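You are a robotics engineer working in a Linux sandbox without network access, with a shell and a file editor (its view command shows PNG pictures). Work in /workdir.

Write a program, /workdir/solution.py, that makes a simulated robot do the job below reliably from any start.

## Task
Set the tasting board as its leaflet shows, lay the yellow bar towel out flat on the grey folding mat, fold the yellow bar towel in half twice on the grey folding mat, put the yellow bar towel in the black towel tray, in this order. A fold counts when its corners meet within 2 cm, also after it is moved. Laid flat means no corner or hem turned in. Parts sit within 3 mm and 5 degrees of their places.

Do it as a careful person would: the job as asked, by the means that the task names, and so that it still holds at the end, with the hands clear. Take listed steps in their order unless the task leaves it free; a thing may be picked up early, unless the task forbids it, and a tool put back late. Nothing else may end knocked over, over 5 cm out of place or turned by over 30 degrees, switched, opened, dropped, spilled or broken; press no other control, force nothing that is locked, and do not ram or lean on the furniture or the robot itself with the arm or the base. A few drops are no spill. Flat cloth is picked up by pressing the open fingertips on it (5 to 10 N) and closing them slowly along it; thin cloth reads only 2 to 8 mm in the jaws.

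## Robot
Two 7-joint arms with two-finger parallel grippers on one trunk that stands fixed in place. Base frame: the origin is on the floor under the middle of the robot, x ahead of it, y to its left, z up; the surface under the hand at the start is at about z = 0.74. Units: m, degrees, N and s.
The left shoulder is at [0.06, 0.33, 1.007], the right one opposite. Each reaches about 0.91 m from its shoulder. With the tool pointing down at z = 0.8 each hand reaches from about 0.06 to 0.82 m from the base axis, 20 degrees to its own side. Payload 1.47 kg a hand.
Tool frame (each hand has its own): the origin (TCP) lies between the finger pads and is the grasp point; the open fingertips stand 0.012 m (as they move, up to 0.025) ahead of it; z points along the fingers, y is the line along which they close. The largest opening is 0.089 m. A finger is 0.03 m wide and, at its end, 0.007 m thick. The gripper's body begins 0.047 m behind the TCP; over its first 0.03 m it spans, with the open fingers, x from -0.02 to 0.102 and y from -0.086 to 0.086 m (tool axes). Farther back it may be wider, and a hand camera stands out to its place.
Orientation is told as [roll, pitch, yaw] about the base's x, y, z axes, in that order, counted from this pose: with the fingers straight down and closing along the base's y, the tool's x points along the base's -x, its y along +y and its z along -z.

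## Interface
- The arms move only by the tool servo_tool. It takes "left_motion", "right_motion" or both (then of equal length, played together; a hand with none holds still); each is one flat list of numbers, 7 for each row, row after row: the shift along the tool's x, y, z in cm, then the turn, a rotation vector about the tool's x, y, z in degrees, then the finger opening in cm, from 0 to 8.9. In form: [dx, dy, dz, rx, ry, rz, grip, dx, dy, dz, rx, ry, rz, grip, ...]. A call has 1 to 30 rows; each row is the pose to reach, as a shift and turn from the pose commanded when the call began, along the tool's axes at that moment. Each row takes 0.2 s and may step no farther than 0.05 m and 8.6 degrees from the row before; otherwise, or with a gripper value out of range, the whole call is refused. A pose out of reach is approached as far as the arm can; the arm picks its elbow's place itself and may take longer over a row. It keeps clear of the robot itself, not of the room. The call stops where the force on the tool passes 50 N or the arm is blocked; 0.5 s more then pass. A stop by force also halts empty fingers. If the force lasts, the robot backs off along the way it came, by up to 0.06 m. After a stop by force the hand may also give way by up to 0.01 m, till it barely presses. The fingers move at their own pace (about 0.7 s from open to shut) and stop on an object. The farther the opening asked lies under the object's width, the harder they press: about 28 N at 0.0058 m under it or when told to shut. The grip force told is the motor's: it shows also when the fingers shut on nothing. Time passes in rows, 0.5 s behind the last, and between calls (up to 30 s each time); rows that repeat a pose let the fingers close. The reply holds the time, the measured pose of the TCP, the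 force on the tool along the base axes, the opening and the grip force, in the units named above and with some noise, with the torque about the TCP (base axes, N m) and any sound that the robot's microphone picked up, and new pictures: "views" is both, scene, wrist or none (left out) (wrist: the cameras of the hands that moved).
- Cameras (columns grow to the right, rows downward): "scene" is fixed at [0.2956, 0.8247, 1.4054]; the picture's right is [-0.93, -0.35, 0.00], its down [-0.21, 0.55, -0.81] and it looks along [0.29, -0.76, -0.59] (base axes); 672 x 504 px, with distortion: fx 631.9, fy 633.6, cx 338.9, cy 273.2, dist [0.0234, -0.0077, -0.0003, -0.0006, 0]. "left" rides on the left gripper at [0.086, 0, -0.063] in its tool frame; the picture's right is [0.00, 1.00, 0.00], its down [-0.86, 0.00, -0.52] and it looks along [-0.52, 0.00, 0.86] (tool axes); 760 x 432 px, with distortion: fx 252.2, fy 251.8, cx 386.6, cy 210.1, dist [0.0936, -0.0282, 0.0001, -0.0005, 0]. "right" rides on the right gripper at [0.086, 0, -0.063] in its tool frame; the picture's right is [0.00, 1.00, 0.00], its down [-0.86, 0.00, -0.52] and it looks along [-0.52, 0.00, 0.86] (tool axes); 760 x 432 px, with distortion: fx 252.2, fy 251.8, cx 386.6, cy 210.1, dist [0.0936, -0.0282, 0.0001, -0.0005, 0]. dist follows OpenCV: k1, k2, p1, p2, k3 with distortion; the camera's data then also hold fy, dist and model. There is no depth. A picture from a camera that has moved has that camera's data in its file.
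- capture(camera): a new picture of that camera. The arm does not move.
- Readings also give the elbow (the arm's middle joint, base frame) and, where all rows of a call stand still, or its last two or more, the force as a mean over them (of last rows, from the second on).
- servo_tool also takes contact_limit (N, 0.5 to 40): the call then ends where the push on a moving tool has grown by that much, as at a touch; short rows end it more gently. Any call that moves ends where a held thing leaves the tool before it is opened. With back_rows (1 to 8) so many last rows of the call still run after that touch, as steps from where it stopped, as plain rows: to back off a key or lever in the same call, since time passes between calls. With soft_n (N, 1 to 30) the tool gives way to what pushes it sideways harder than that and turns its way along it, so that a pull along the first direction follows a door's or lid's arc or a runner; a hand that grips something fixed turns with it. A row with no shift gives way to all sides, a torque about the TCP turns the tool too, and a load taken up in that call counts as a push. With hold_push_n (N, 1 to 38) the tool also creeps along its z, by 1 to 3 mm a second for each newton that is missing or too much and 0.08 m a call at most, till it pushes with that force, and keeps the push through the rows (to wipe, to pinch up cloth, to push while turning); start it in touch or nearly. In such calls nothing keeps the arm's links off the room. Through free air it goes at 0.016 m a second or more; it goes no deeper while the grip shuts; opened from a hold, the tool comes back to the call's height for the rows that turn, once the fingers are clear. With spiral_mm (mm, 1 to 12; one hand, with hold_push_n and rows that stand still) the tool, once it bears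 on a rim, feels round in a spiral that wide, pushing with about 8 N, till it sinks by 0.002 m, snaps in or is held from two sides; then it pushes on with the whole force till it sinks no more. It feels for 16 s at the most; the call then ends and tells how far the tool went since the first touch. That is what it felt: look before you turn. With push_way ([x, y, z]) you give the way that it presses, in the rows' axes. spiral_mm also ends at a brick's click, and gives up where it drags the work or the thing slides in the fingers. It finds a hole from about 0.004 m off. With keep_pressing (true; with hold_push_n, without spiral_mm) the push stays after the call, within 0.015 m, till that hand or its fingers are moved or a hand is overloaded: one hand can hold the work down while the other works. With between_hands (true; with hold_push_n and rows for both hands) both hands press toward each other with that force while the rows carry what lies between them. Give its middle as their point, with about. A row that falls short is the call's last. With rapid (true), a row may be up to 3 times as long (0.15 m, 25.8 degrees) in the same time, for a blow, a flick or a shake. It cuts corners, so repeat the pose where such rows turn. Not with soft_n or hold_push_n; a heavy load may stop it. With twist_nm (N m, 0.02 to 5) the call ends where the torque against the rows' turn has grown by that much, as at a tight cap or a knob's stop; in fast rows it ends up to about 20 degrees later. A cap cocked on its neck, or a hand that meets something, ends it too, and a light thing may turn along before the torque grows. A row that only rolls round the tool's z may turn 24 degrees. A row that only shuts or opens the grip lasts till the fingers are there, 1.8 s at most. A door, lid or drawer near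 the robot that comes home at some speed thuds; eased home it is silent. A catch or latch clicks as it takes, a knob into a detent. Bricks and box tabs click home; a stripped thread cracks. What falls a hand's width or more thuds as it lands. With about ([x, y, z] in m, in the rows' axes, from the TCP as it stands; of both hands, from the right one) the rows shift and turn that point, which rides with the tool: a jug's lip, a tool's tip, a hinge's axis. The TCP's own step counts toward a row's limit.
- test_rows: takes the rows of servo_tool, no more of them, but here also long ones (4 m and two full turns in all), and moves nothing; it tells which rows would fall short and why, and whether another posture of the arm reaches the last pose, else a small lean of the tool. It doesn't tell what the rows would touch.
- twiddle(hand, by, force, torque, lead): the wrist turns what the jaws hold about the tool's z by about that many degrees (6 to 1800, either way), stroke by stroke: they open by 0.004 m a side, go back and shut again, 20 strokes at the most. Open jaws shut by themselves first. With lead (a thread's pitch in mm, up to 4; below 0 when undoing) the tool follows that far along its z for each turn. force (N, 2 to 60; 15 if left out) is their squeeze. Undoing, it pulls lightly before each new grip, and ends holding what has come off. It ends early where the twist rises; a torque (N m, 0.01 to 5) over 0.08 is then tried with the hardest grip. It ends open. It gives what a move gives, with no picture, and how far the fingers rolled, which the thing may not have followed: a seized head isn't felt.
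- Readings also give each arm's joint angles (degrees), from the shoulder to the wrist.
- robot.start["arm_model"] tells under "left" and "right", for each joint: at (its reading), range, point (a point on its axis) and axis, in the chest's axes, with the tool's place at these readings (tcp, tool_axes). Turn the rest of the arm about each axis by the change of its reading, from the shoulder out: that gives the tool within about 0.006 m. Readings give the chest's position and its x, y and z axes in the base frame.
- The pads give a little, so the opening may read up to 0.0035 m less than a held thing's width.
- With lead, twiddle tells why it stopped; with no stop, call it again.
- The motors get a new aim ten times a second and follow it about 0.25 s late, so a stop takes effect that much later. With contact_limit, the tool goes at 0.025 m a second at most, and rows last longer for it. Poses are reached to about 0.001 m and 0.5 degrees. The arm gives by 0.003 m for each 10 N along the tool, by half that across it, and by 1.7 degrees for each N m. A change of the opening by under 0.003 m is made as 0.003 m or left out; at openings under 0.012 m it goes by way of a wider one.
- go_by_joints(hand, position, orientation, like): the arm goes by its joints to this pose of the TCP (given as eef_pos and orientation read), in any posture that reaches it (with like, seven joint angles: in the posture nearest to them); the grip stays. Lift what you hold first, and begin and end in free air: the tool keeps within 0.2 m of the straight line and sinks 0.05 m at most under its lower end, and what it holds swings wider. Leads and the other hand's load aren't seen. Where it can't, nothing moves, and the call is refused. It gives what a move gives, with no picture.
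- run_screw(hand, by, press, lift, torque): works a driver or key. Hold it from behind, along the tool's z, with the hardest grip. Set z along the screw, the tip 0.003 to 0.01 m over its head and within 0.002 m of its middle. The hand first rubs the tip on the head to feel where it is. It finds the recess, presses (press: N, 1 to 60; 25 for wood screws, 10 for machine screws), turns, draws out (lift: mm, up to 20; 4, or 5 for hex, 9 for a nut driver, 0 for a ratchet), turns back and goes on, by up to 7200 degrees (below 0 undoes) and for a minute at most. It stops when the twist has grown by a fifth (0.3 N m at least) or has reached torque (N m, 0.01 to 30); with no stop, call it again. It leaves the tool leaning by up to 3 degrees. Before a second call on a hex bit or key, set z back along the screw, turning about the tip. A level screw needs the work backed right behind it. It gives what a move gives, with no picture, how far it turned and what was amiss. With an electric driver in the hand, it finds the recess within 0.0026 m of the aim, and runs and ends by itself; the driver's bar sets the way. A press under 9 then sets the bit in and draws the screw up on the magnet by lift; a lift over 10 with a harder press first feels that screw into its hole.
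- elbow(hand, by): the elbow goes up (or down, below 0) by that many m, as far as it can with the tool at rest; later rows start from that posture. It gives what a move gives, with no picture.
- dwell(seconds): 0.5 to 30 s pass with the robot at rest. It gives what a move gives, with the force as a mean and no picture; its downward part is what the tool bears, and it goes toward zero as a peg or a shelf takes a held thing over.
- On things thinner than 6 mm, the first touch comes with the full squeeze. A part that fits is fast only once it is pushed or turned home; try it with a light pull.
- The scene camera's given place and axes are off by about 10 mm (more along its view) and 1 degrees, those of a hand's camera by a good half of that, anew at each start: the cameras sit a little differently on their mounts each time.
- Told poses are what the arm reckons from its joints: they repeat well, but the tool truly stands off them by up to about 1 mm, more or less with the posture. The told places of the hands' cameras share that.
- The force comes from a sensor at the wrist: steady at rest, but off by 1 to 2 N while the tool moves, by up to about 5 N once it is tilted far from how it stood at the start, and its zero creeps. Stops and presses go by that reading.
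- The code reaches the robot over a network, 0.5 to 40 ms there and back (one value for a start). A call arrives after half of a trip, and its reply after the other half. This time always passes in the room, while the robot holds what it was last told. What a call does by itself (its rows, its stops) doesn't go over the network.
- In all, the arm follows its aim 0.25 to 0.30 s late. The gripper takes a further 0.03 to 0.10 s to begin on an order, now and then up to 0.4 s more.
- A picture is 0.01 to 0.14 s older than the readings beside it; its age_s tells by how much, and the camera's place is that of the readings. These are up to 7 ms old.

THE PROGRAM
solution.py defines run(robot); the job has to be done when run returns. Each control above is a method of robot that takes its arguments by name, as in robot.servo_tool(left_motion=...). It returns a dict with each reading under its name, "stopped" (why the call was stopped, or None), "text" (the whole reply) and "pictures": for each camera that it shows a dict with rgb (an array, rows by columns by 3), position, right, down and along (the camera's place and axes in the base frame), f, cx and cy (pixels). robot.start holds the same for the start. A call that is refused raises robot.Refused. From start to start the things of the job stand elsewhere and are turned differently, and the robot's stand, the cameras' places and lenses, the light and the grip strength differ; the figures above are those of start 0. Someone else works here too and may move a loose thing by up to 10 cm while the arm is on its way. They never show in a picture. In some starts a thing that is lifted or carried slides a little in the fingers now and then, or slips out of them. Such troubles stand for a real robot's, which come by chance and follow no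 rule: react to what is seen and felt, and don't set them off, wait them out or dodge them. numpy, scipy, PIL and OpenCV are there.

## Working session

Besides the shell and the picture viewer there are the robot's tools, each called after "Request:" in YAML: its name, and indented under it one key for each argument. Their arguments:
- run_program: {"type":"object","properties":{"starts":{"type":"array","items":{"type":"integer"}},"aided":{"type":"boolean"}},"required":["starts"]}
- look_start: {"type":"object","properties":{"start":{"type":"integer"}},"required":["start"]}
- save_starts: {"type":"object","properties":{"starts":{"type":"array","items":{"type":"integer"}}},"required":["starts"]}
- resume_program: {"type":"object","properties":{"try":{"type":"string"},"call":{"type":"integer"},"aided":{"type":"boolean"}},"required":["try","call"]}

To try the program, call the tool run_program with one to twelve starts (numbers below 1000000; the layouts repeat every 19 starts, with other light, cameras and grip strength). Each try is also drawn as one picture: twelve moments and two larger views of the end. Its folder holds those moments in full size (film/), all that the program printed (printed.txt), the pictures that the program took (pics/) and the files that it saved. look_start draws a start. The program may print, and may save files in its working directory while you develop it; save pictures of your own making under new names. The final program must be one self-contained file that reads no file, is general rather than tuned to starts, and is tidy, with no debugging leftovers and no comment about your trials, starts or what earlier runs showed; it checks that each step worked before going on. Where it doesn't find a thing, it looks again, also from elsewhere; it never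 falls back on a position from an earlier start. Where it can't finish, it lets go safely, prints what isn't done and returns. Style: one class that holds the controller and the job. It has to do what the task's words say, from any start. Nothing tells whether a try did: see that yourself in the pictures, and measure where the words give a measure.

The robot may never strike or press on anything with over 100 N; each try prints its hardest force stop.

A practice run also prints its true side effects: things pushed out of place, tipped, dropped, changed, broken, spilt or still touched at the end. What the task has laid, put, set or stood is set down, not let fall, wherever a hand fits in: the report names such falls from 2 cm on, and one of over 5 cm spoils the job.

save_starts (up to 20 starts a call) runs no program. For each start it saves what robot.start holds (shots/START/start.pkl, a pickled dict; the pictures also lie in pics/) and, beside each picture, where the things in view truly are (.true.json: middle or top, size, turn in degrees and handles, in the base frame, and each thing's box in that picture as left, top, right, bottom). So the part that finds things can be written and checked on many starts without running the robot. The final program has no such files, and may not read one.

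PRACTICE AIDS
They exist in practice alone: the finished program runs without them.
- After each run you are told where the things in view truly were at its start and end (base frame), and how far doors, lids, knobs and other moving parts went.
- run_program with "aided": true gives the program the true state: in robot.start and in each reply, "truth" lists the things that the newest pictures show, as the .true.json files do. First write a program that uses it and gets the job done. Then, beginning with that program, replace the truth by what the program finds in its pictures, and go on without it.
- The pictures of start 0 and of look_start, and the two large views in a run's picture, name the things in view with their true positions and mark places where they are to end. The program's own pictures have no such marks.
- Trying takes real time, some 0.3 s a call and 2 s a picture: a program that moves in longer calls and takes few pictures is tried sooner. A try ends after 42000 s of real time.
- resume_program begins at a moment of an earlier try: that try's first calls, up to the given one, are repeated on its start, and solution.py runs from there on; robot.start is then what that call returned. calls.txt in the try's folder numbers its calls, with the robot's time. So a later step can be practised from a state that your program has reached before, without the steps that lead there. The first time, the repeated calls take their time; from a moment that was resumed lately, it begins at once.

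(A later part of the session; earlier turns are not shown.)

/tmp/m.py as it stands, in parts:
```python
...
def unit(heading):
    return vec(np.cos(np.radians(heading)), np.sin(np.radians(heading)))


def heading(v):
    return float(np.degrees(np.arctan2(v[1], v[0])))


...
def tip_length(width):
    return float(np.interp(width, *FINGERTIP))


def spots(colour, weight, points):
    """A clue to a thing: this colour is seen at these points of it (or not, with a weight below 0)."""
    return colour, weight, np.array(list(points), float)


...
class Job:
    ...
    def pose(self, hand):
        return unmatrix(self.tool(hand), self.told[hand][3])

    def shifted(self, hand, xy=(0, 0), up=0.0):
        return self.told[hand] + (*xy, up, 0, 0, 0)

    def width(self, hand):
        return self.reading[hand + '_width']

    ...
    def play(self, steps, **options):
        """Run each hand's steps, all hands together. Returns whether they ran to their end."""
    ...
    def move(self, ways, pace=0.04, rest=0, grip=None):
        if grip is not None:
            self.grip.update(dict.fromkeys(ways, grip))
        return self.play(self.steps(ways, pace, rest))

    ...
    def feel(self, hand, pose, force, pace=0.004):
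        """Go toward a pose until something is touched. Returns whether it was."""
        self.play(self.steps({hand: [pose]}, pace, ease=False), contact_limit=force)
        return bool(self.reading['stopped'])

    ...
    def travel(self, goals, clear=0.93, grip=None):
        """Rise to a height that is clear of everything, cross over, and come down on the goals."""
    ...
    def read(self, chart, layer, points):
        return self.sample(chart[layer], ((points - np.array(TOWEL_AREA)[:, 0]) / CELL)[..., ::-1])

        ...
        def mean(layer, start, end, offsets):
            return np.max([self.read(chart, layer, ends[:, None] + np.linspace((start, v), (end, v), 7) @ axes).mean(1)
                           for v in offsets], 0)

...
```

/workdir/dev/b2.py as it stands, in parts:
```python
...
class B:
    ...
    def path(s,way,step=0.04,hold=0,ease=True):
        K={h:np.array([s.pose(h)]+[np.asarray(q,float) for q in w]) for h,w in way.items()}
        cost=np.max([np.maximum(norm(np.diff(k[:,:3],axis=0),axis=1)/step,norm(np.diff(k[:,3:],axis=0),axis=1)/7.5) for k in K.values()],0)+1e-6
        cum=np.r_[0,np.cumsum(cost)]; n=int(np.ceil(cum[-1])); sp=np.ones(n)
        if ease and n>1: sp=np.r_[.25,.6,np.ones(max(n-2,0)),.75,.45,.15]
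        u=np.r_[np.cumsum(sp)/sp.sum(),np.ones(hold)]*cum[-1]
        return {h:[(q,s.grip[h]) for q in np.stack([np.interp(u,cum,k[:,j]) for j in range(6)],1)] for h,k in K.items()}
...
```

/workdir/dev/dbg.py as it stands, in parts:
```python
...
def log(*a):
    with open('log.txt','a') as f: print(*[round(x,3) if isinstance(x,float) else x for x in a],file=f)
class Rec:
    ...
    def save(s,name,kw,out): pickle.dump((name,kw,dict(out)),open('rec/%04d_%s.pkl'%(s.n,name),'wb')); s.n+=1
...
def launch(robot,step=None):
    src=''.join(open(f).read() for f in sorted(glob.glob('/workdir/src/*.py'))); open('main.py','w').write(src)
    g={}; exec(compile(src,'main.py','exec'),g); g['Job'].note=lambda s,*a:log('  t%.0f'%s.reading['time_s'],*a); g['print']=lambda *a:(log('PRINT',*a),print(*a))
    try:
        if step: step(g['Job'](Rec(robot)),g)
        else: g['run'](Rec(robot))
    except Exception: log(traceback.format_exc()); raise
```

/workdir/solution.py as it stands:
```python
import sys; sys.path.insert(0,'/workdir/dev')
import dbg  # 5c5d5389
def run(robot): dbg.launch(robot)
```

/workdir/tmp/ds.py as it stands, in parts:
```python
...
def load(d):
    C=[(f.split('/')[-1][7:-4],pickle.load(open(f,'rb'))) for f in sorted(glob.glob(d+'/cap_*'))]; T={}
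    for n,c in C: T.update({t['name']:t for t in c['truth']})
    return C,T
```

```bash
cd /workdir; W=200 N=60 S=1 sh tmp/tl.sh 025_start273; cat tmp/tl.sh; sed -n '150,300p' runs/025_start273/calls.txt | cut -c1-100 | awk 'NR%1==0' | tail -75
```

```text
== 025_start273
 t261 calibrate 0.679 [ 0.701 1.427 0.676 -0.307 -4.279 10.337]
#172 look right [[0.566,0.121,0.741],[0.628,-0.02,0.743],[0.617,-0.151,0.744],[0.56,0.055,0.742]] 0.765 0.44
 t266 flat? [ 0.567 0.121 0.739 -0.001 0.615 -0.244 0.505 0.003] blunt [-1.771 -0.787 1.18 38.836] misfit [ -59.085 -137.374 -0.052 -276.253 8.701]
 t266 corners [(([ 0.63 ,-0.017]),1.0),(([0.567,0.121]),0.94),(([ 0.709,-0.007]),0.55),(([0.535,0.012]),0.5),(([ 0.579,-0.112]),0.45)]
 t266 pair short {'left': ((190.592),(225.0)),'right': ((-239.685),(-225.0))} {'left': {'tip': ([0.567,0.121]),'long': np.float32(-34.407),'short': (-124.407),'score': np.float32(0.942),'on top': F},'
#175 look left [[0.566,0.121,0.741],[0.628,-0.02,0.743],[0.617,-0.151,0.744],[0.56,0.055,0.742]] 0.765 0.44
 t272 corner left [0.567 0.121] [([0.568,0.121])]
 t279 pinch left up 1.24 w 2.5
#182 look right [[0.568,0.091,0.755],[0.629,-0.02,0.743],[0.617,-0.151,0.744],[0.562,0.055,0.745]] 0.766 0.43
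 t285 corner right [ 0.63 -0.017] [([ 0.631,-0.02 ])]
 t292 pinch right up 2.54 w 3.1
 t303 taut 0.244 0.8
#199 look right [[0.26,0.003,0.741],[0.271,-0.246,0.76],[0.659,-0.265,0.743],[0.67,0.004,0.741]] 0.76 0.99
#201 look right [[0.26,0.003,0.741],[0.271,-0.246,0.76],[0.659,-0.265,0.743],[0.67,0.004,0.741]] 0.76 0.99
 t322 flat? [ 0.264 0.004 0.669 0.003 0.659 -0.262 0.269 -0.242] blunt [ 2.722 -1.519 1.309 2.765] misfit [ 134.495 -145.172 121.343 -164.303 -16.758]
 t322 corners [(([0.264,0.004]),0.95),(([0.669,0.003]),1.0),(([ 0.659,-0.262]),0.97),(([ 0.269,-0.242]),0.94)]
 t322 pair long {'left': ((135.788),(225.0)),'right': ((-135.725),(-45.0))} {'left': {'tip': ([0.669,0.003]),'long': 179.846,'short': -92.038,'score': (1.0),'on top': False},'right': {'tip': ([0.264,0
#204 look left [[0.26,0.003,0.741],[0.271,-0.246,0.76],[0.659,-0.265,0.743],[0.67,0.004,0.741]] 0.76 0.99
 t329 corner left [0.669 0.003] [([0.67 ,0.004])]
 t336 pinch left up 0.74 w 2.8
#210 look right [[0.262,0.006,0.741],[0.274,-0.244,0.76],[0.661,-0.265,0.743],[0.645,-0.018,0.741]] 0.76 0.97
 t338 corner right [0.264 0.004] [([0.265,0.009])]
 t346 pinch right up 0.94 w 1.9
 t355 taut 0.368 0.8
#221 !! ["right hand out of reach,approached as far as the arm can: row 4 (row 4: the arm would meet the robot's body; short by 0.006 m and 0.0 degrees)"]
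#226 look right [[0.226,-0.356,0.741],[0.476,-0.343,0.76],[0.494,0.047,0.743],[0.227,0.054,0.742]] 0.76 1.0
 t373 flat? [ 0.229 0.053 0.495 0.047 0.484 -0.348 0.229 -0.351] blunt [2.029 2.029 6.271 1.33 ] misfit [ -3.903 -14.915 -15.053 -5.972 -8.741]
#229 look left [[0.226,-0.356,0.741],[0.476,-0.343,0.76],[0.494,0.047,0.743],[0.227,0.054,0.742]] 0.76 1.0
 t379 corner left [0.495 0.047] [([0.496,0.048])]
 t386 pinch left up 1.04 w 1.9
#235 look right [[0.225,-0.354,0.741],[0.477,-0.342,0.76],[0.47,0.023,0.752],[0.232,0.057,0.741]] 0.76 0.98
 t388 corner right [ 0.484 -0.348] [([ 0.495,-0.331])]
 t395 pinch right up 0.64 w 3.7
#241 look left [[0.2,-0.364,0.741],[0.264,-0.346,0.768],[0.246,0.031,0.753],[0.237,0.044,0.745]] 0.768 0.48
#242 look right [[0.2,-0.364,0.741],[0.264,-0.346,0.768],[0.246,0.03,0.753],[0.237,0.044,0.745]] 0.768 0.48
 t400 landed 0.003 0.004
#249 look right [[0.201,-0.365,0.741],[0.234,-0.367,0.742],[0.211,0.028,0.741],[0.24,0.043,0.742]] 0.759 0.53
 t415 FOLD1 [ 5.355 3.416 6.841 -22.537 -1.041]
#251 look right [[0.201,-0.365,0.741],[0.234,-0.367,0.742],[0.211,0.028,0.741],[0.24,0.043,0.742]] 0.759 0.53
 t426 pinch right up 1.99 w 4.0
#256 look right [[0.223,-0.356,0.745],[0.236,-0.329,0.767],[0.21,0.022,0.741],[0.24,0.038,0.742]] 0.776 0.48
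#258 look right [[0.251,-0.048,0.746],[0.243,-0.006,0.775],[0.206,0.027,0.741],[0.24,0.042,0.742]] 0.783 0.25
#264 look right [[0.21,-0.011,0.76],[0.251,0.056,0.762],[0.203,0.025,0.741],[0.239,0.042,0.741]] 0.776 0.26
 t441 FOLD2 [ 14.688 -18.215 3.832 -34.189 10.813]
#266 look left [[0.21,-0.011,0.76],[0.251,0.056,0.762],[0.203,0.025,0.741],[0.239,0.042,0.741]] 0.776 0.26
#268 look left [[0.21,-0.011,0.76],[0.251,0.056,0.762],[0.203,0.025,0.741],[0.239,0.042,0.741]] 0.776 0.26
 t459 pinch left up 2.9 w 7.1
#273 look left [[0.222,-0.061,0.751],[0.26,-0.002,0.741],[0.223,0.005,0.751],[0.242,-0.016,0.746]] 0.793 0.2
#276 look left [[0.673,0.472,0.981],[0.645,0.416,0.958],[0.684,0.401,0.98],[0.662,0.421,0.972]] 1.019 0.08
#278 look left [[0.676,0.283,0.761],[0.646,0.241,0.745],[0.685,0.215,0.761],[0.661,0.235,0.753]] 0.8 0.2
#284 look left [[0.68,0.263,0.75],[0.65,0.175,0.745],[0.703,0.196,0.745],[0.663,0.186,0.745]] 0.786 0.25
 t484 TRAY [ 7.303 -32.747 0.06 -6.197 11.654]
# towel part of a log
for d in "$@"; do echo "== $d"; awk '/calibrate/{n++} n>=2' /workdir/runs/$d/log.txt | sed -e 's/np.float64//g; s/array//g; s/np.True_/T/g; s/np.False_/F/g; s/\([0-9]\.[0-9][0-9][0-9]\)[0-9]*/\1/g; s/  */ /g; s/, /,/g' | cut -c1-${W:-210} | head -${N:-60} | tail -n +${S:-1}; done
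211 340.0 s servo_tool
212 342.0 s servo_tool
213 344.5 s servo_tool
214 345.5 s servo_tool
215 351.4 s servo_tool
216 352.6 s servo_tool
217 353.7 s servo_tool
218 354.9 s servo_tool
219 359.8 s servo_tool
220 361.6 s servo_tool
221 363.6 s servo_tool
222 364.7 s servo_tool
223 365.8 s servo_tool
224 367.5 s servo_tool
225 373.1 s servo_tool
226 373.1 s capture
227 376.9 s servo_tool
228 378.9 s servo_tool
229 378.9 s capture
230 380.5 s servo_tool
231 382.4 s servo_tool
232 385.0 s servo_tool
233 385.9 s servo_tool
234 387.9 s servo_tool
235 387.9 s capture
236 389.7 s servo_tool
237 391.6 s servo_tool
238 394.2 s servo_tool
239 395.1 s servo_tool
240 399.9 s servo_tool
241 400.0 s capture
242 400.0 s capture
243 401.6 s servo_tool
244 404.4 s servo_tool
245 405.6 s servo_tool
246 406.9 s servo_tool
247 408.6 s servo_tool
248 414.7 s servo_tool
249 414.7 s capture
250 418.2 s servo_tool
251 418.2 s capture
252 420.0 s servo_tool
253 421.8 s servo_tool
254 424.6 s servo_tool
255 425.5 s servo_tool
256 425.5 s capture
257 431.1 s servo_tool
258 431.1 s capture
259 432.7 s servo_tool
260 434.4 s servo_tool
261 436.0 s servo_tool
262 437.7 s servo_tool
263 440.7 s servo_tool
264 440.7 s capture
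265 444.3 s servo_tool
266 444.3 s capture
267 451.1 s servo_tool
268 451.1 s capture
269 452.9 s servo_tool
270 454.7 s servo_tool
271 458.0 s servo_tool
272 459.0 s servo_tool
273 459.0 s capture
274 465.6 s servo_tool
275 469.9 s servo_tool
276 469.9 s capture
277 474.3 s servo_tool
278 474.4 s capture
279 475.9 s servo_tool
280 477.7 s servo_tool
281 479.1 s servo_tool
282 480.8 s servo_tool
283 483.5 s servo_tool
284 483.6 s capture
285 486.4 s servo_tool
```

```bash
cd /workdir; cat tmp/pics.py; ls runs/011_start83 runs/011_start83/film | head -40; sed -n 50,60p runs/011_start83/calls.txt; python - <<'E'
import pickle,glob
f=sorted(glob.glob('/workdir/runs/025_start273/rec/0226*'))[0]
n,k,o=pickle.load(open(f,'rb'))
for t in o['truth']: 
    if 'towel' in t['name'] or 'mat' in t['name']: print(t)
E
```

```text
import sys,glob,pickle,cv2,numpy as np
# pics.py out cols scale crop|- dir:idx,idx ...
out,cols,sc,crop=sys.argv[1],int(sys.argv[2]),float(sys.argv[3]),sys.argv[4]; ims=[]
for a in sys.argv[5:]:
    d,ix=a.split(':')
    for i in ix.split(','):
        n,kw,o=pickle.load(open(glob.glob('/workdir/runs/%s/rec/%04d*'%(d,int(i)))[0],'rb')); im=o['pictures'][kw['camera']]['rgb'][:,:,::-1]
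        if crop!='-': c=list(map(int,crop.split(','))); im=im[c[1]:c[3],c[0]:c[2]]
        im=cv2.resize(im,None,fx=sc,fy=sc,interpolation=cv2.INTER_CUBIC if sc>1 else cv2.INTER_AREA); cv2.putText(im,d.split('t')[-1]+' #'+i,(4,16),0,.5,(0,0,255),1); ims.append(im)
H=max(i.shape[0] for i in ims);W=max(i.shape[1] for i in ims); o=np.zeros(((len(ims)+cols-1)//cols*H,cols*W,3),np.uint8)
for k,i in enumerate(ims): o[k//cols*H:k//cols*H+i.shape[0],k%cols*W:k%cols*W+i.shape[1]]=i
cv2.imwrite(out,o)
runs/011_start83:
calls.txt
cap_00_scene.pkl
cap_01_A.pkl
cap_02_taut.pkl
cap_03_laid.pkl
cap_04_flat1.pkl
cap_05_taut.pkl
cap_06_laid.pkl
cap_07_flat2.pkl
cap_08_pinched.pkl
cap_09_laid.pkl
cap_10_fold1.pkl
cap_11_pinched.pkl
cap_12_laid.pkl
cap_13_fold2.pkl
cap_14_pinched.pkl
cap_15_hang.pkl
cap_16_laid.pkl
cap_17_tray.pkl
film
film.png
log.txt
pics
printed.txt
solution.py

runs/011_start83/film:
00_0s.png
01_19s.png
02_33s.png
03_45s.png
04_61s.png
05_93s.png
06_103s.png
07_133s.png
08_147s.png
09_172s.png
10_201s.png
11_221s.png
50 103.3 s capture
51 104.9 s servo_tool
52 106.7 s servo_tool
53 107.8 s servo_tool
54 108.8 s servo_tool
55 110.6 s servo_tool
56 116.4 s servo_tool
57 116.4 s capture
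58 121.8 s servo_tool
59 125.2 s servo_tool
60 126.7 s servo_tool
{'name': 'yellow bar towel', 'centre': [0.361, -0.149, 0.741], 'corners': [[0.227, 0.054, 0.742], [0.226, -0.356, 0.741], [0.493, -0.334, 0.743], [0.494, 0.047, 0.743]], 'top_z': 0.76, 'own_corners': [[0.226, -0.356, 0.741], [0.476, -0.343, 0.76], [0.494, 0.047, 0.743], [0.227, 0.054, 0.742]], 'lies_open': 1.0}
{'name': 'grey folding mat', 'top': [0.37, -0.15, 0.74], 'size': [0.49, 0.34], 'yaw': 90.0}
{'name': 'black towel tray inside', 'top': [0.62, 0.305, 0.744], 'size': [0.26, 0.19], 'yaw': 90.0}
```

```bash
cd /workdir; cat >> dev/dbg.py <<'E'
def trial(robot,text):
    "Run the text with src and dev/x.py in its namespace; j is the job."
    def step(j,g):
        g.update(j=j,log=log); exec(compile(open('/workdir/dev/x.py').read(),'x.py','exec'),g); exec(compile(text,'trial','exec'),g)
    launch(robot,step)
E
cat > dev/x.py <<'E'
# helpers for aided experiments
KNOWN={}
def T(tag='',cam='scene'):
    out=j.robot.r.capture(camera=cam); j.robot.save('capture',{'camera':cam},out)
    for t in out['truth']: KNOWN[t['name']]=t
    t=KNOWN['yellow bar towel']; c=np.array(t['own_corners'])
    d=[norm(c[a]-c[b]) for a,b in ((0,1),(3,2),(0,3),(1,2),(0,2),(1,3))]
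    log('#%d %s'%(j.robot.n-1,tag),str(np.round(c*1000).astype(int).tolist()).replace(' ',''),'top',int(t['top_z']*1000),'open',t['lies_open'],'d',*[int(x*1000) for x in d],'w %.1f %.1f'%(j.width(LEFT)*1000,j.width(RIGHT)*1000))
    return c
def gather(spots,span,force):
    "symmetric pinch; spots: hand -> (xy,yaw)"
    P=lambda h,up:aim(spots[h][0],TABLE+tip_length(span)+up,spots[h][1])
    j.move({h:[P(h,.06),P(h,.02)] for h in spots},grip=span)
    for h in spots: j.feel(h,P(h,-.01),2)
    ups={h:round((j.pose(h)[2]-P(h,0)[2])*1000,1) for h in spots}
    widths=span,*np.linspace(span,.013,int(span/.007)),0,0,0
    j.play({h:[(j.told[h].copy(),w) for w in widths] for h in spots},hold_push_n=force)
    j.move({h:[j.shifted(h,up=.008)] for h in spots},rest=1)
    log('  gather',ups,{h:round(j.width(h)*1000,1) for h in spots})
E
cat > tmp/x.sh <<'E'
# x.sh < trial text : makes solution.py
cd /workdir; { printf "import sys; sys.path.insert(0,'/workdir/dev')\nimport dbg  # %s\nTEXT=r'''\n" "$(cat src/*.py dev/x.py | md5sum | cut -c1-8)"; cat; printf "'''\ndef run(robot): dbg.trial(robot,TEXT)\n"; } > solution.py
E
sh tmp/x.sh <<'E'
c=T('flat')
m=c[:,:2].mean(0); o=np.argsort(c[:,1]); r=c[o[:2],:2].mean(0); l=c[o[2:],:2].mean(0); way=heading(l-r); u=unit(way); n=unit(way+90)
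sp={LEFT:(l-.022*u,way),RIGHT:(r+.022*u,way-180)}
j.travel({h:aim(sp[h][0],.86,sp[h][1]) for h in HANDS},clear=.9)
gather(sp,.05,6)
T('pinched')
def st(h,a,up): return aim(sp[h][0]+a*n,.766+up,sp[h][1])
j.move({h:[st(h,-.03,.15)] for h in HANDS},pace=.02,rest=3)
T('hang')
j.move({h:[st(h,-.02,.14),st(h,.09,.03),st(h,.12,.005)] for h in HANDS},pace=.02,rest=1)
T('laid')
j.move({h:[j.told[h]] for h in HANDS},grip=.03,rest=4)
j.move({h:[j.shifted(h,up=.08)] for h in HANDS},pace=.02)
j.travel(REST)
c=T('fold1')
E
```

```text
(no output)
```

Request:
resume_program:
  try: "011_start83"
  call: 56
  aided: true

```text
start 83: the program ran to its end; ended at 153 s after 16 calls; force stops 0; side effects: none; picture: runs/026_start83/film.png
truly, at the start (base frame, m): tasting board middle [0.421, 0.279, 0.752], turned -91.0 degrees; orange tasting cup middle [0.309, 0.239, 0.766], turned 108.0 degrees; orange name sign middle [0.333, 0.335, 0.78], turned -93.0 degrees; green tasting cup middle [0.313, 0.411, 0.766], turned 69.0 degrees; green name sign middle [0.232, 0.25, 0.78], turned 50.0 degrees; purple tasting cup middle [0.257, 0.324, 0.766], turned 100.0 degrees; purple name sign middle [0.232, 0.141, 0.78], turned 171.0 degrees; cocoa shaker middle [0.306, 0.132, 0.769], turned -51.0 degrees; yellow bar towel middle [0.601, -0.068, 0.744], its own corners [[0.566, 0.121, 0.741], [0.628, -0.02, 0.743], [0.617, -0.151, 0.744], [0.56, 0.055, 0.742]], 44% lying open; grey folding mat top [0.37, -0.15, 0.74], turned 90.0 degrees; black towel tray inside top [0.62, 0.305, 0.744], turned 90.0 degrees; black towel tray middle [0.62, 0.305, 0.752], turned -90.0 degrees
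truly, at the end (base frame, m): tasting board middle [0.421, 0.279, 0.752], turned -91.0 degrees; orange tasting cup middle [0.309, 0.239, 0.766], turned 108.0 degrees; orange name sign middle [0.333, 0.335, 0.78], turned -93.0 degrees; green tasting cup middle [0.313, 0.411, 0.766], turned 69.0 degrees; green name sign middle [0.232, 0.25, 0.78], turned 50.0 degrees; purple tasting cup middle [0.257, 0.324, 0.766], turned 100.0 degrees; purple name sign middle [0.232, 0.141, 0.78], turned 171.0 degrees; cocoa shaker middle [0.306, 0.132, 0.769], turned -51.0 degrees; yellow bar towel middle [0.324, -0.158, 0.743], its own corners [[0.378, 0.058, 0.741], [0.385, 0.044, 0.748], [0.384, -0.366, 0.743], [0.385, -0.36, 0.741]], 52% lying open; grey folding mat top [0.37, -0.15, 0.74], turned 90.0 degrees; black towel tray inside top [0.62, 0.305, 0.744], turned 90.0 degrees; orange t-shirt middle [0.36, -0.555, 0.749], its own corners (two of the hem, then the upper outer ends) [[0.388, -0.539, 0.748], [0.466, -0.461, 0.755], [0.44, -0.779, 0.741], [0.461, -0.488, 0.748]], the middle of its top edge [0.484, -0.524, 0.742], 46% lying open
```

```bash
cd /workdir; cat runs/026_start83/log.txt; python tmp/pics.py tmp/o.png 3 1.2 150,60,600,400 026_start83:$(grep -o '^#[0-9]* [a-z]' runs/026_start83/log.txt | tr -dc '0-9\n' | paste -sd,)
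```

```text
#1 flat [[254,52,748],[519,45,747],[521,-363,741],[252,-363,741]] top 748 open 0.99 d 265 269 415 408 493 487 w 88.7 88.3
  gather {'left': np.float64(1.5), 'right': np.float64(1.2)} {'left': 2.5, 'right': 2.5}
#8 pinched [[277,55,748],[503,45,747],[502,-367,741],[265,-359,741]] top 768 open 0.89 d 226 237 414 412 478 468 w 2.5 2.5
#10 hang [[404,54,776],[420,44,773],[437,-365,774],[414,-359,766]] top 907 open 0.11 d 19 25 413 409 420 403 w 2.5 2.5
#12 laid [[378,58,741],[385,44,748],[383,-366,743],[384,-360,741]] top 763 open 0.5 d 17 6 418 410 424 404 w 2.5 2.5
#16 fold1 [[378,58,741],[385,44,748],[384,-366,743],[385,-360,741]] top 758 open 0.52 d 17 6 418 410 424 404 w 29.6 30.4
```

View /workdir/tmp/o.png

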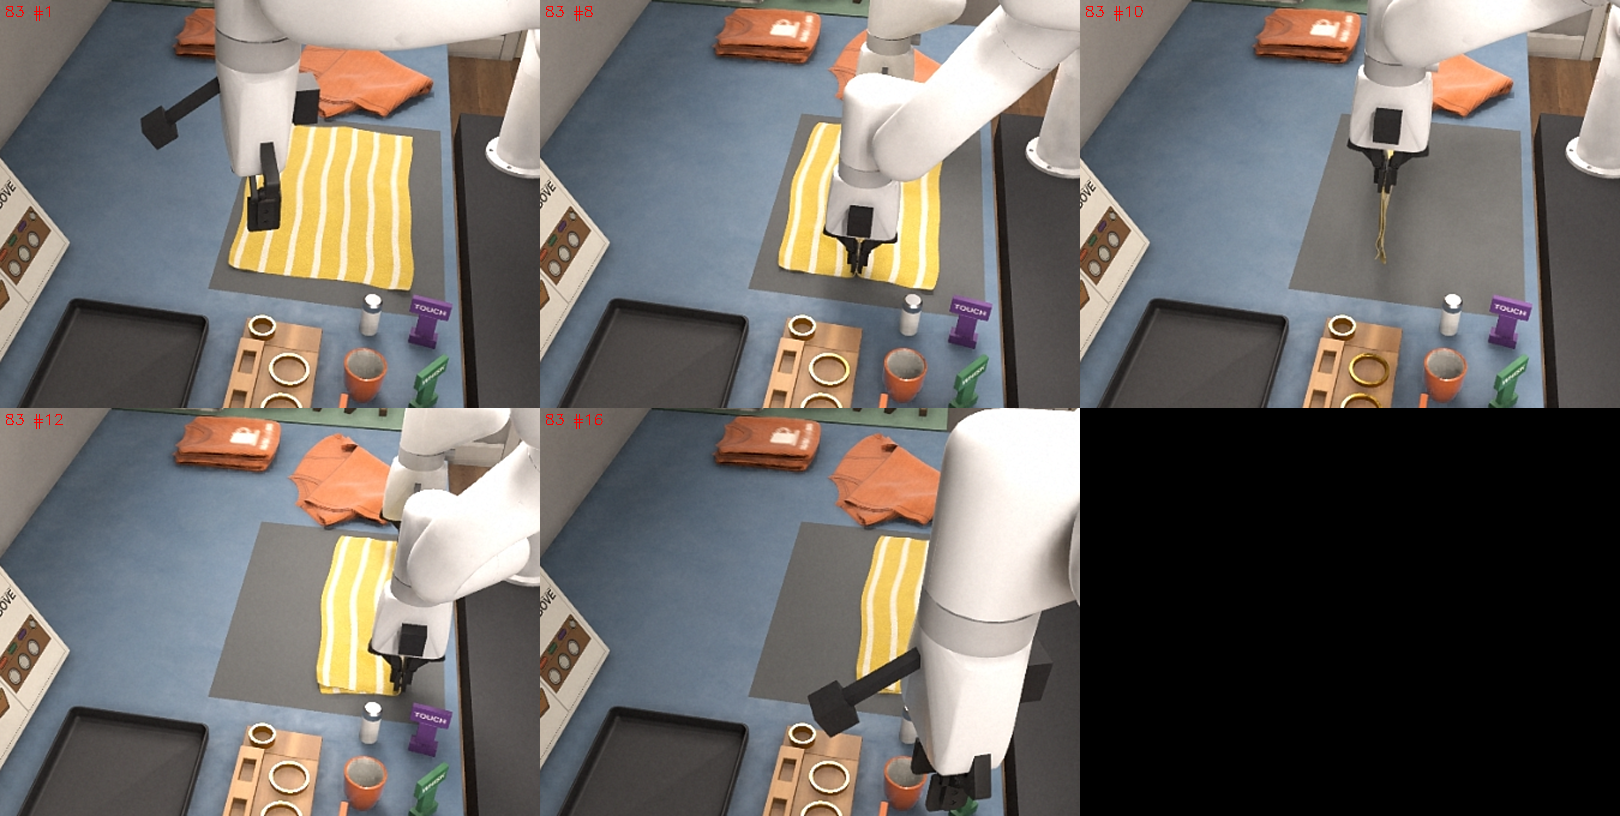

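```bash
cd /workdir; cat > tmp/v.sh <<'E'
# v.sh rundir cols scale crop [grep] : log and sheet of the T() pictures
cd /workdir; sed -e 's/np.float64//g' runs/$1/log.txt | cut -c1-220
python tmp/pics.py tmp/o.png ${2:-4} ${3:-0.9} ${4:-150,60,600,400} $1:$(grep "^#[0-9]* ${5:-[a-z]}" runs/$1/log.txt | grep -v '!!' | grep -o '^#[0-9]*' | tr -dc '0-9\n' | paste -sd,)
E
tail -3 runs/026_start83/calls.txt
sh tmp/x.sh <<'E'
REST[LEFT][1]=.55
c=T('fold1')
o=np.argsort(c[:,1]); r=c[o[:2],:2].mean(0); l=c[o[2:],:2].mean(0); way=heading(l-r); u=unit(way); n=unit(way+90)
m=(l+r)/2+.066*n
yaw=way-270
j.travel({**REST,RIGHT:aim(m,.86,yaw)},clear=.9)
gather({RIGHT:(m,yaw)},.07,8)
T('pinched')
def st(a,up): return aim(m+a*u+(.03,0),.766+up,yaw)
j.go(RIGHT,aim(m,.9,yaw),st(-.11,.21),pace=.02,rest=3)
T('hang')
j.go(RIGHT,st(-.10,.20),st(.08,.03),st(.11,.008),pace=.02,rest=1)
T('laid')
j.go(RIGHT,grip=.035,rest=4)
j.go(RIGHT,j.shifted(RIGHT,up=.08),pace=.02)
j.travel(REST)
c=T('fold2')
E
```

```text
70 148.1 s servo_tool
71 152.9 s servo_tool
72 152.9 s capture
```

Request:
resume_program:
  try: "026_start83"
  call: 72
  aided: true

```text
start 83: the program ran to its end; ended at 187 s after 15 calls; force stops 0; side effects: none; picture: runs/027_start83/film.png
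truly, at the start (base frame, m): tasting board middle [0.421, 0.279, 0.752], turned -91.0 degrees; orange tasting cup middle [0.309, 0.239, 0.766], turned 108.0 degrees; orange name sign middle [0.333, 0.335, 0.78], turned -93.0 degrees; green tasting cup middle [0.313, 0.411, 0.766], turned 69.0 degrees; green name sign middle [0.232, 0.25, 0.78], turned 50.0 degrees; purple tasting cup middle [0.257, 0.324, 0.766], turned 100.0 degrees; purple name sign middle [0.232, 0.141, 0.78], turned 171.0 degrees; cocoa shaker middle [0.306, 0.132, 0.769], turned -51.0 degrees; yellow bar towel middle [0.601, -0.068, 0.744], its own corners [[0.566, 0.121, 0.741], [0.628, -0.02, 0.743], [0.617, -0.151, 0.744], [0.56, 0.055, 0.742]], 44% lying open; grey folding mat top [0.37, -0.15, 0.74], turned 90.0 degrees; black towel tray inside top [0.62, 0.305, 0.744], turned 90.0 degrees; black towel tray middle [0.62, 0.305, 0.752], turned -90.0 degrees
truly, at the end (base frame, m): tasting board middle [0.421, 0.279, 0.752], turned -91.0 degrees; orange tasting cup middle [0.309, 0.239, 0.766], turned 108.0 degrees; orange name sign middle [0.333, 0.335, 0.78], turned -93.0 degrees; green tasting cup middle [0.313, 0.411, 0.766], turned 69.0 degrees; green name sign middle [0.232, 0.25, 0.78], turned 50.0 degrees; purple tasting cup middle [0.257, 0.324, 0.766], turned 100.0 degrees; purple name sign middle [0.232, 0.141, 0.78], turned 171.0 degrees; cocoa shaker middle [0.306, 0.132, 0.769], turned -51.0 degrees; yellow bar towel middle [0.349, -0.125, 0.747], its own corners [[0.383, -0.248, 0.741], [0.41, -0.21, 0.741], [0.405, -0.227, 0.748], [0.407, -0.222, 0.746]], 27% lying open; grey folding mat top [0.37, -0.15, 0.74], turned 90.0 degrees; black towel tray inside top [0.62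, 0.305, 0.744], turned 90.0 degrees; orange t-shirt middle [0.36, -0.555, 0.749], its own corners (two of the hem, then the upper outer ends) [[0.388, -0.539, 0.748], [0.466, -0.461, 0.755], [0.44, -0.779, 0.741], [0.461, -0.488, 0.748]], the middle of its top edge [0.484, -0.524, 0.742], 46% lying open
```

```bash
cd /workdir; sh tmp/v.sh 027_start83 3 1.3 200,60,600,330
```

```text
#1 fold1 [[378,58,741],[385,44,748],[384,-366,743],[385,-360,741]] top 758 open 0.52 d 17 6 418 410 424 404 w 29.6 30.4
  gather {'right': (1.8)} {'right': 3.6}
#7 pinched [[382,32,741],[390,16,748],[385,-334,743],[386,-328,741]] top 776 open 0.44 d 19 6 360 350 366 344 w 29.6 3.6
#9 hang [[380,-243,741],[407,-243,778],[399,-282,770],[402,-279,774]] top 980 open 0.07 d 45 5 53 40 52 36 w 29.6 3.6
#11 laid [[383,-248,741],[410,-210,741],[405,-227,748],[407,-222,746]] top 780 open 0.25 d 46 5 35 19 31 13 w 29.6 4.0
#15 fold2 [[383,-248,741],[410,-210,741],[405,-227,748],[407,-222,746]] top 774 open 0.27 d 46 5 35 19 31 13 w 29.6 35.2
```

View /workdir/tmp/o.png

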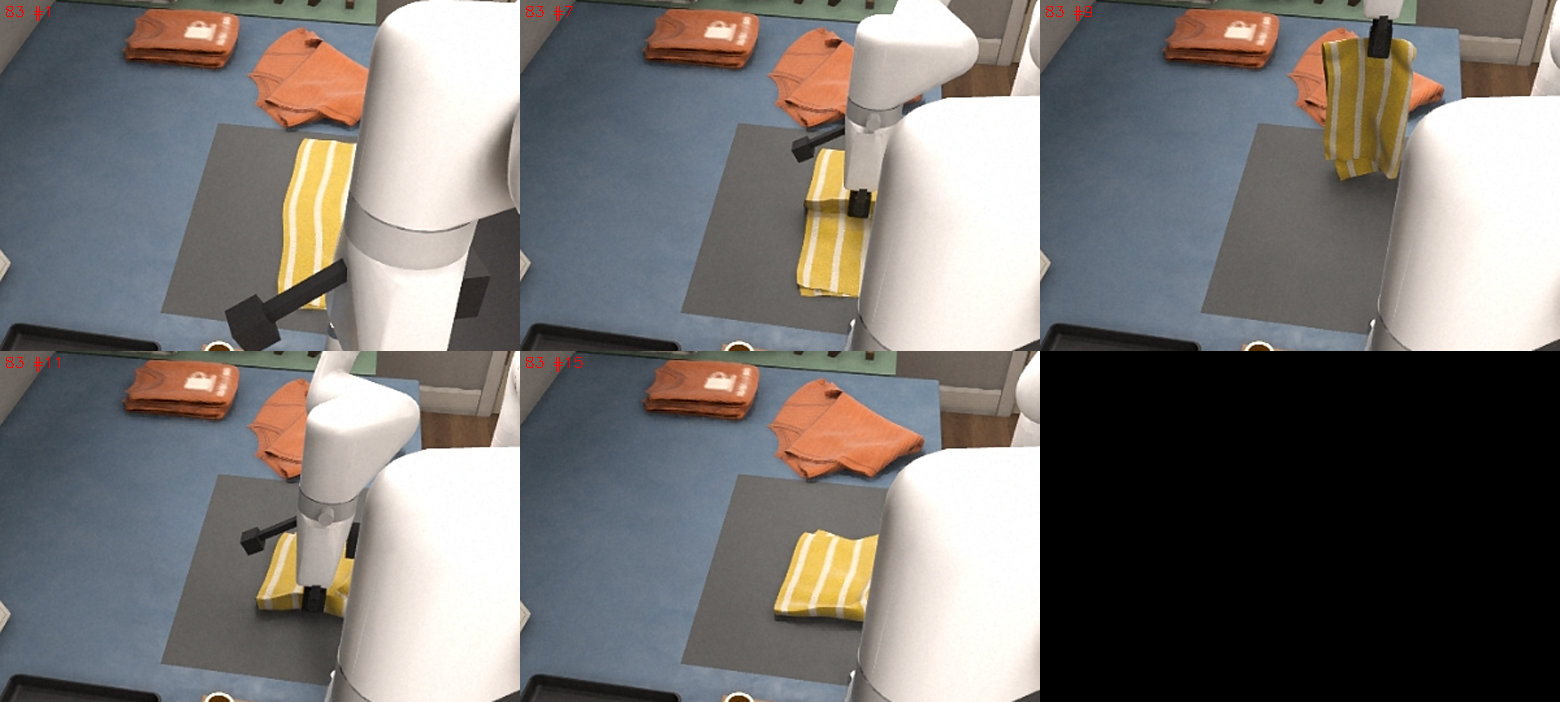

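```bash
cd /workdir; cat >> dev/x.py <<'E'
import glob,os
def pick(first,options):
    "the option for this run, by the number of run folders"
    n=max(int(os.path.basename(d)[:3]) for d in glob.glob('/workdir/runs/[0-9]*'))
    if not os.path.basename(os.getcwd()).startswith('%03d'%n): n+=1
    P=options[(n-first)%len(options)]; log('P',n,P); return P
E
sh tmp/x.sh <<'E'
log(os.getcwd(),pick(28,[0,1,2]))
c=T('fold1')
o=np.argsort(c[:,1]); r=c[o[:2],:2].mean(0); l=c[o[2:],:2].mean(0); way=heading(l-r); u=unit(way); n=unit(way+90)
m=(l+r)/2+.04*n
yaw=way-450
j.travel({RIGHT:aim(m,.86,way-90)},clear=.9)
yaw=way-90
j.travel({LEFT:aim((.53,-.1),.81,215,-35*unit(20))},clear=1.0)
T('before',LEFT)
gather({RIGHT:(m,yaw)},.07,8)
T('pinched',LEFT)
j.go(RIGHT,j.shifted(RIGHT,up=.04),pace=.01,rest=1)
T('up4',LEFT)
j.go(RIGHT,j.shifted(RIGHT,up=.05),pace=.01,rest=1)
T('up9',LEFT)
def st(a,up): return aim(m+a*u+(.03,0),.766+up,yaw)
j.travel({LEFT:aim((.55,-.05),.9,215,-45*unit(20))},clear=.8)
j.go(RIGHT,aim(m,.9,yaw),st(-.11,.21),pace=.02,rest=3)
T('hang',LEFT)
j.go(RIGHT,st(-.10,.20),st(.08,.03),st(.11,.008),pace=.02,rest=1)
T('laid',LEFT)
j.go(RIGHT,grip=.035,rest=4)
j.go(RIGHT,j.shifted(RIGHT,up=.08),pace=.02)
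c=T('fold2',LEFT)
E
```

```text
(no output)
```

Request:
resume_program:
  try: "026_start83"
  call: 72
  aided: true

```text
start 83: the program ran to its end; ended at 206 s after 25 calls; force stops 0; side effects: none; picture: runs/028_start83/film.png
truly, at the start (base frame, m): tasting board middle [0.421, 0.279, 0.752], turned -91.0 degrees; orange tasting cup middle [0.309, 0.239, 0.766], turned 108.0 degrees; orange name sign middle [0.333, 0.335, 0.78], turned -93.0 degrees; green tasting cup middle [0.313, 0.411, 0.766], turned 69.0 degrees; green name sign middle [0.232, 0.25, 0.78], turned 50.0 degrees; purple tasting cup middle [0.257, 0.324, 0.766], turned 100.0 degrees; purple name sign middle [0.232, 0.141, 0.78], turned 171.0 degrees; cocoa shaker middle [0.306, 0.132, 0.769], turned -51.0 degrees; yellow bar towel middle [0.601, -0.068, 0.744], its own corners [[0.566, 0.121, 0.741], [0.628, -0.02, 0.743], [0.617, -0.151, 0.744], [0.56, 0.055, 0.742]], 44% lying open; grey folding mat top [0.37, -0.15, 0.74], turned 90.0 degrees; black towel tray inside top [0.62, 0.305, 0.744], turned 90.0 degrees; black towel tray middle [0.62, 0.305, 0.752], turned -90.0 degrees
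truly, at the end (base frame, m): tasting board middle [0.421, 0.279, 0.752], turned -91.0 degrees; orange tasting cup middle [0.309, 0.239, 0.766], turned 108.0 degrees; orange name sign middle [0.333, 0.335, 0.78], turned -93.0 degrees; green tasting cup middle [0.313, 0.411, 0.766], turned 69.0 degrees; green name sign middle [0.232, 0.25, 0.78], turned 50.0 degrees; purple tasting cup middle [0.257, 0.324, 0.766], turned 100.0 degrees; purple name sign middle [0.232, 0.141, 0.78], turned 171.0 degrees; cocoa shaker middle [0.306, 0.132, 0.769], turned -51.0 degrees; yellow bar towel middle [0.354, -0.119, 0.748], its own corners [[0.4, -0.24, 0.747], [0.42, -0.2, 0.741], [0.405, -0.224, 0.746], [0.404, -0.22, 0.745]], 27% lying open; grey folding mat top [0.37, -0.15, 0.74], turned 90.0 degrees; black towel tray inside top [0.62, 0.305, 0.744], turned 90.0 degrees; black towel tray middle [0.62, 0.305, 0.752], turned -90.0 degrees; leaflet middle [0.876, 0.248, 0.873], turned -92.0 degrees
```

```bash
cd /workdir; sh tmp/v.sh 028_start83 4 1.0 180,0,600,330
```

```text
P 28 0
/workdir/runs/028_start83 0
#1 fold1 [[378,58,741],[385,44,748],[384,-366,743],[385,-360,741]] top 758 open 0.52 d 17 6 418 410 424 404 w 29.6 30.4
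#5 before [[378,58,741],[385,44,748],[384,-366,743],[385,-360,741]] top 758 open 0.52 d 17 6 418 410 424 404 w 29.6 30.4
  gather {'right': (1.9)} {'right': 3.2}
#10 pinched [[386,35,741],[398,12,748],[394,-330,743],[395,-323,741]] top 781 open 0.43 d 26 7 358 342 365 335 w 29.6 3.2
#12 up4 [[386,28,741],[399,0,747],[391,-316,743],[392,-310,741]] top 818 open 0.42 d 31 6 338 316 344 310 w 29.6 3.2
#14 up9 [[387,-7,741],[400,-38,748],[388,-275,743],[388,-269,741]] top 868 open 0.33 d 34 6 262 237 268 231 w 29.6 3.2
#15 !! ['left hand out of reach, approached as far as the arm can: row 3 (row 3: the arm is stretched; short by 0.022 m and 2.0 degrees)']
#18 !! ['left hand out of reach, approached as far as the arm can: row 9 (row 9: the arm is stretched; short by 0.013 m and 2.0 degrees)']
#20 hang [[401,-255,741],[415,-249,780],[397,-283,772],[397,-280,774]] top 982 open 0.07 d 41 3 41 39 41 36 w 29.6 3.2
#22 laid [[400,-241,748],[420,-202,741],[406,-226,747],[405,-221,745]] top 782 open 0.25 d 44 5 20 28 16 24 w 29.6 3.6
#25 fold2 [[400,-240,747],[420,-200,741],[405,-224,746],[404,-220,745]] top 772 open 0.27 d 45 4 20 28 16 25 w 29.6 35.2
```

View /workdir/tmp/o.png

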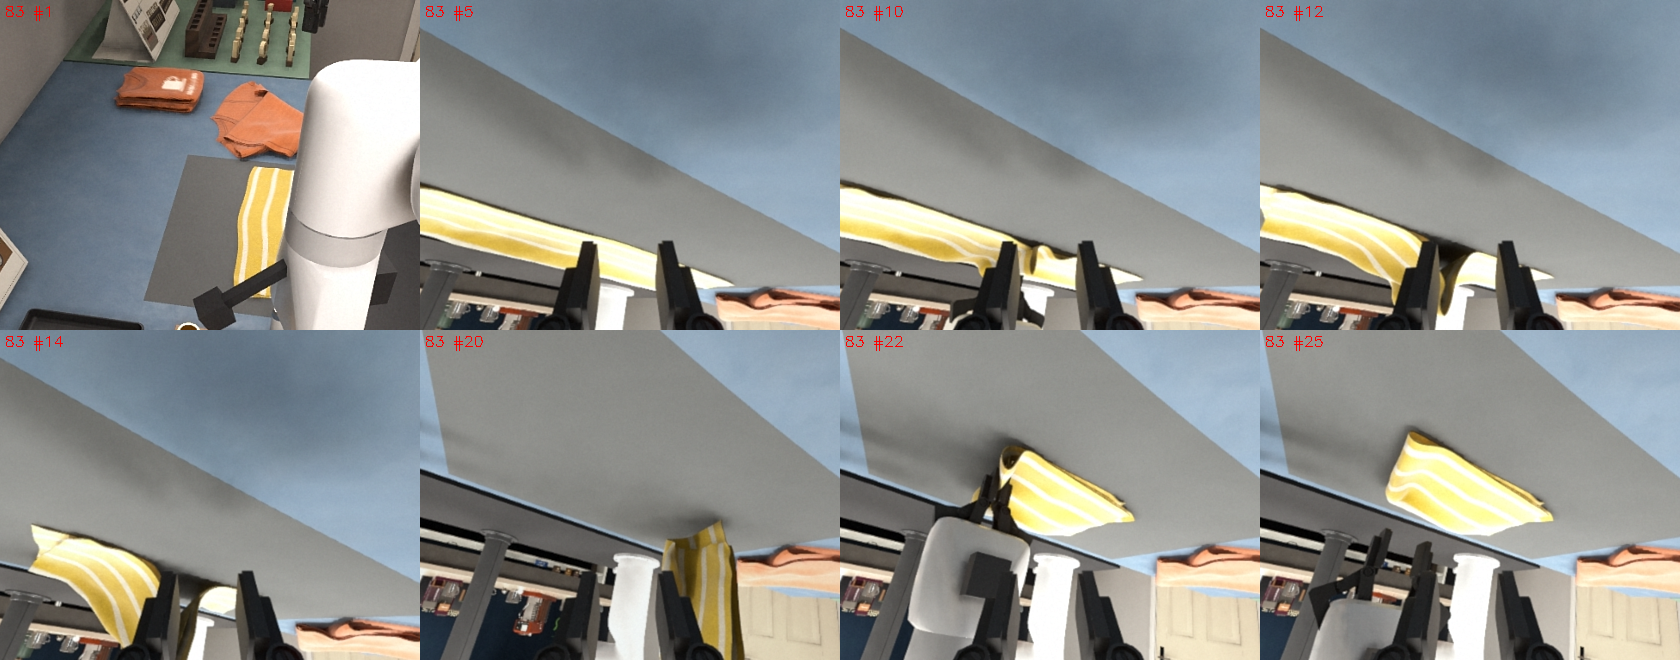

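```bash
cd /workdir; sh tmp/x.sh <<'E'
inset,span,force=pick(29,[(.066,.088,10),(.11,.07,8),(.066,.05,10),(.066,.07,16),(.02,.07,8)])
c=T('fold1')
o=np.argsort(c[:,1]); r=c[o[:2],:2].mean(0); l=c[o[2:],:2].mean(0); way=heading(l-r); u=unit(way); n=unit(way+90)
m=(l+r)/2+inset*n
yaw=way-90
j.travel({RIGHT:aim(m,.86,yaw)},clear=.9)
j.travel({LEFT:aim((.52,m[1]+.01),.80,200,-30*unit(-10))},clear=1.0,grip=OPEN)
gather({RIGHT:(m,yaw)},span,force)
T('pinched',LEFT)
j.go(RIGHT,j.shifted(RIGHT,up=.05),pace=.01,rest=1)
T('up5',LEFT)
def st(a,up): return aim(m+a*u+(.03,0),.766+up,yaw)
j.travel(dict(left=REST[LEFT]),clear=1.0)
j.go(RIGHT,aim(m,.98,yaw),st(-.11,.22),pace=.02,rest=3)
T('hang')
j.go(RIGHT,st(-.10,.21),st(.08,.03),st(.11,.008),pace=.02,rest=1)
j.go(RIGHT,grip=.035,rest=4)
j.go(RIGHT,j.shifted(RIGHT,up=.08),pace=.02)
c=T('fold2')
E
```

```text
(no output)
```

Request:
resume_program:
  try: "026_start83"
  call: 72
  aided: true

```text
start 83: the program ran to its end; ended at 205 s after 21 calls; force stops 0; side effects: none; picture: runs/029_start83/film.png
truly, at the start (base frame, m): tasting board middle [0.421, 0.279, 0.752], turned -91.0 degrees; orange tasting cup middle [0.309, 0.239, 0.766], turned 108.0 degrees; orange name sign middle [0.333, 0.335, 0.78], turned -93.0 degrees; green tasting cup middle [0.313, 0.411, 0.766], turned 69.0 degrees; green name sign middle [0.232, 0.25, 0.78], turned 50.0 degrees; purple tasting cup middle [0.257, 0.324, 0.766], turned 100.0 degrees; purple name sign middle [0.232, 0.141, 0.78], turned 171.0 degrees; cocoa shaker middle [0.306, 0.132, 0.769], turned -51.0 degrees; yellow bar towel middle [0.601, -0.068, 0.744], its own corners [[0.566, 0.121, 0.741], [0.628, -0.02, 0.743], [0.617, -0.151,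 0.744], [0.56, 0.055, 0.742]], 44% lying open; grey folding mat top [0.37, -0.15, 0.74], turned 90.0 degrees; black towel tray inside top [0.62, 0.305, 0.744], turned 90.0 degrees; black towel tray middle [0.62, 0.305, 0.752], turned -90.0 degrees
truly, at the end (base frame, m): tasting board middle [0.421, 0.279, 0.752], turned -91.0 degrees; orange tasting cup middle [0.309, 0.239, 0.766], turned 108.0 degrees; orange name sign middle [0.333, 0.335, 0.78], turned -93.0 degrees; green tasting cup middle [0.313, 0.411, 0.766], turned 69.0 degrees; green name sign middle [0.232, 0.25, 0.78], turned 50.0 degrees; purple tasting cup middle [0.257, 0.324, 0.766], turned 100.0 degrees; purple name sign middle [0.232, 0.141, 0.78], turned 171.0 degrees; cocoa shaker middle [0.306, 0.132, 0.769], turned -51.0 degrees; yellow bar towel middle [0.351, -0.105, 0.751], its own corners [[0.421, -0.181, 0.742], [0.418, -0.134, 0.741], [0.405, -0.217, 0.742], [0.405, -0.21, 0.741]], 25% lying open; grey folding mat top [0.37, -0.15, 0.74], turned 90.0 degrees; black towel tray inside top [0.62, 0.305, 0.744], turned 90.0 degrees
```

Request:
resume_program:
  try: "026_start83"
  call: 72
  aided: true

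```text
start 83: the program ran to its end; ended at 203 s after 21 calls; force stops 0; side effects: none; picture: runs/030_start83/film.png
truly, at the start (base frame, m): tasting board middle [0.421, 0.279, 0.752], turned -91.0 degrees; orange tasting cup middle [0.309, 0.239, 0.766], turned 108.0 degrees; orange name sign middle [0.333, 0.335, 0.78], turned -93.0 degrees; green tasting cup middle [0.313, 0.411, 0.766], turned 69.0 degrees; green name sign middle [0.232, 0.25, 0.78], turned 50.0 degrees; purple tasting cup middle [0.257, 0.324, 0.766], turned 100.0 degrees; purple name sign middle [0.232, 0.141, 0.78], turned 171.0 degrees; cocoa shaker middle [0.306, 0.132, 0.769], turned -51.0 degrees; yellow bar towel middle [0.601, -0.068, 0.744], its own corners [[0.566, 0.121, 0.741], [0.628, -0.02, 0.743], [0.617, -0.151, 0.744], [0.56, 0.055, 0.742]], 44% lying open; grey folding mat top [0.37, -0.15, 0.74], turned 90.0 degrees; black towel tray inside top [0.62, 0.305, 0.744], turned 90.0 degrees; black towel tray middle [0.62, 0.305, 0.752], turned -90.0 degrees
truly, at the end (base frame, m): tasting board middle [0.421, 0.279, 0.752], turned -91.0 degrees; orange tasting cup middle [0.309, 0.239, 0.766], turned 108.0 degrees; orange name sign middle [0.333, 0.335, 0.78], turned -93.0 degrees; green tasting cup middle [0.313, 0.411, 0.766], turned 69.0 degrees; green name sign middle [0.232, 0.25, 0.78], turned 50.0 degrees; purple tasting cup middle [0.257, 0.324, 0.766], turned 100.0 degrees; purple name sign middle [0.232, 0.141, 0.78], turned 171.0 degrees; cocoa shaker middle [0.306, 0.132, 0.769], turned -51.0 degrees; yellow bar towel middle [0.332, -0.12, 0.747], its own corners [[0.361, -0.233, 0.744], [0.349, -0.203, 0.741], [0.385, -0.226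, 0.742], [0.381, -0.22, 0.741]], 28% lying open; grey folding mat top [0.37, -0.15, 0.74], turned 90.0 degrees; black towel tray inside top [0.62, 0.305, 0.744], turned 90.0 degrees
```

Request:
resume_program:
  try: "026_start83"
  call: 72
  aided: true

```text
start 83: the program ran to its end; ended at 201 s after 21 calls; force stops 0; side effects: none; picture: runs/031_start83/film.png
truly, at the start (base frame, m): tasting board middle [0.421, 0.279, 0.752], turned -91.0 degrees; orange tasting cup middle [0.309, 0.239, 0.766], turned 108.0 degrees; orange name sign middle [0.333, 0.335, 0.78], turned -93.0 degrees; green tasting cup middle [0.313, 0.411, 0.766], turned 69.0 degrees; green name sign middle [0.232, 0.25, 0.78], turned 50.0 degrees; purple tasting cup middle [0.257, 0.324, 0.766], turned 100.0 degrees; purple name sign middle [0.232, 0.141, 0.78], turned 171.0 degrees; cocoa shaker middle [0.306, 0.132, 0.769], turned -51.0 degrees; yellow bar towel middle [0.601, -0.068, 0.744], its own corners [[0.566, 0.121, 0.741], [0.628, -0.02, 0.743], [0.617, -0.151, 0.744], [0.56, 0.055, 0.742]], 44% lying open; grey folding mat top [0.37, -0.15, 0.74], turned 90.0 degrees; black towel tray inside top [0.62, 0.305, 0.744], turned 90.0 degrees; black towel tray middle [0.62, 0.305, 0.752], turned -90.0 degrees
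truly, at the end (base frame, m): tasting board middle [0.421, 0.279, 0.752], turned -91.0 degrees; orange tasting cup middle [0.309, 0.239, 0.766], turned 108.0 degrees; orange name sign middle [0.333, 0.335, 0.78], turned -93.0 degrees; green tasting cup middle [0.313, 0.411, 0.766], turned 69.0 degrees; green name sign middle [0.232, 0.25, 0.78], turned 50.0 degrees; purple tasting cup middle [0.257, 0.324, 0.766], turned 100.0 degrees; purple name sign middle [0.232, 0.141, 0.78], turned 171.0 degrees; cocoa shaker middle [0.306, 0.132, 0.769], turned -51.0 degrees; yellow bar towel middle [0.349, -0.121, 0.747], its own corners [[0.389, -0.226, 0.741], [0.382, -0.189, 0.741], [0.409, -0.232, 0.743], [0.408, -0.229, 0.742]], 27% lying open; grey folding mat top [0.37, -0.15, 0.74], turned 90.0 degrees; black towel tray inside top [0.62, 0.305, 0.744], turned 90.0 degrees
```

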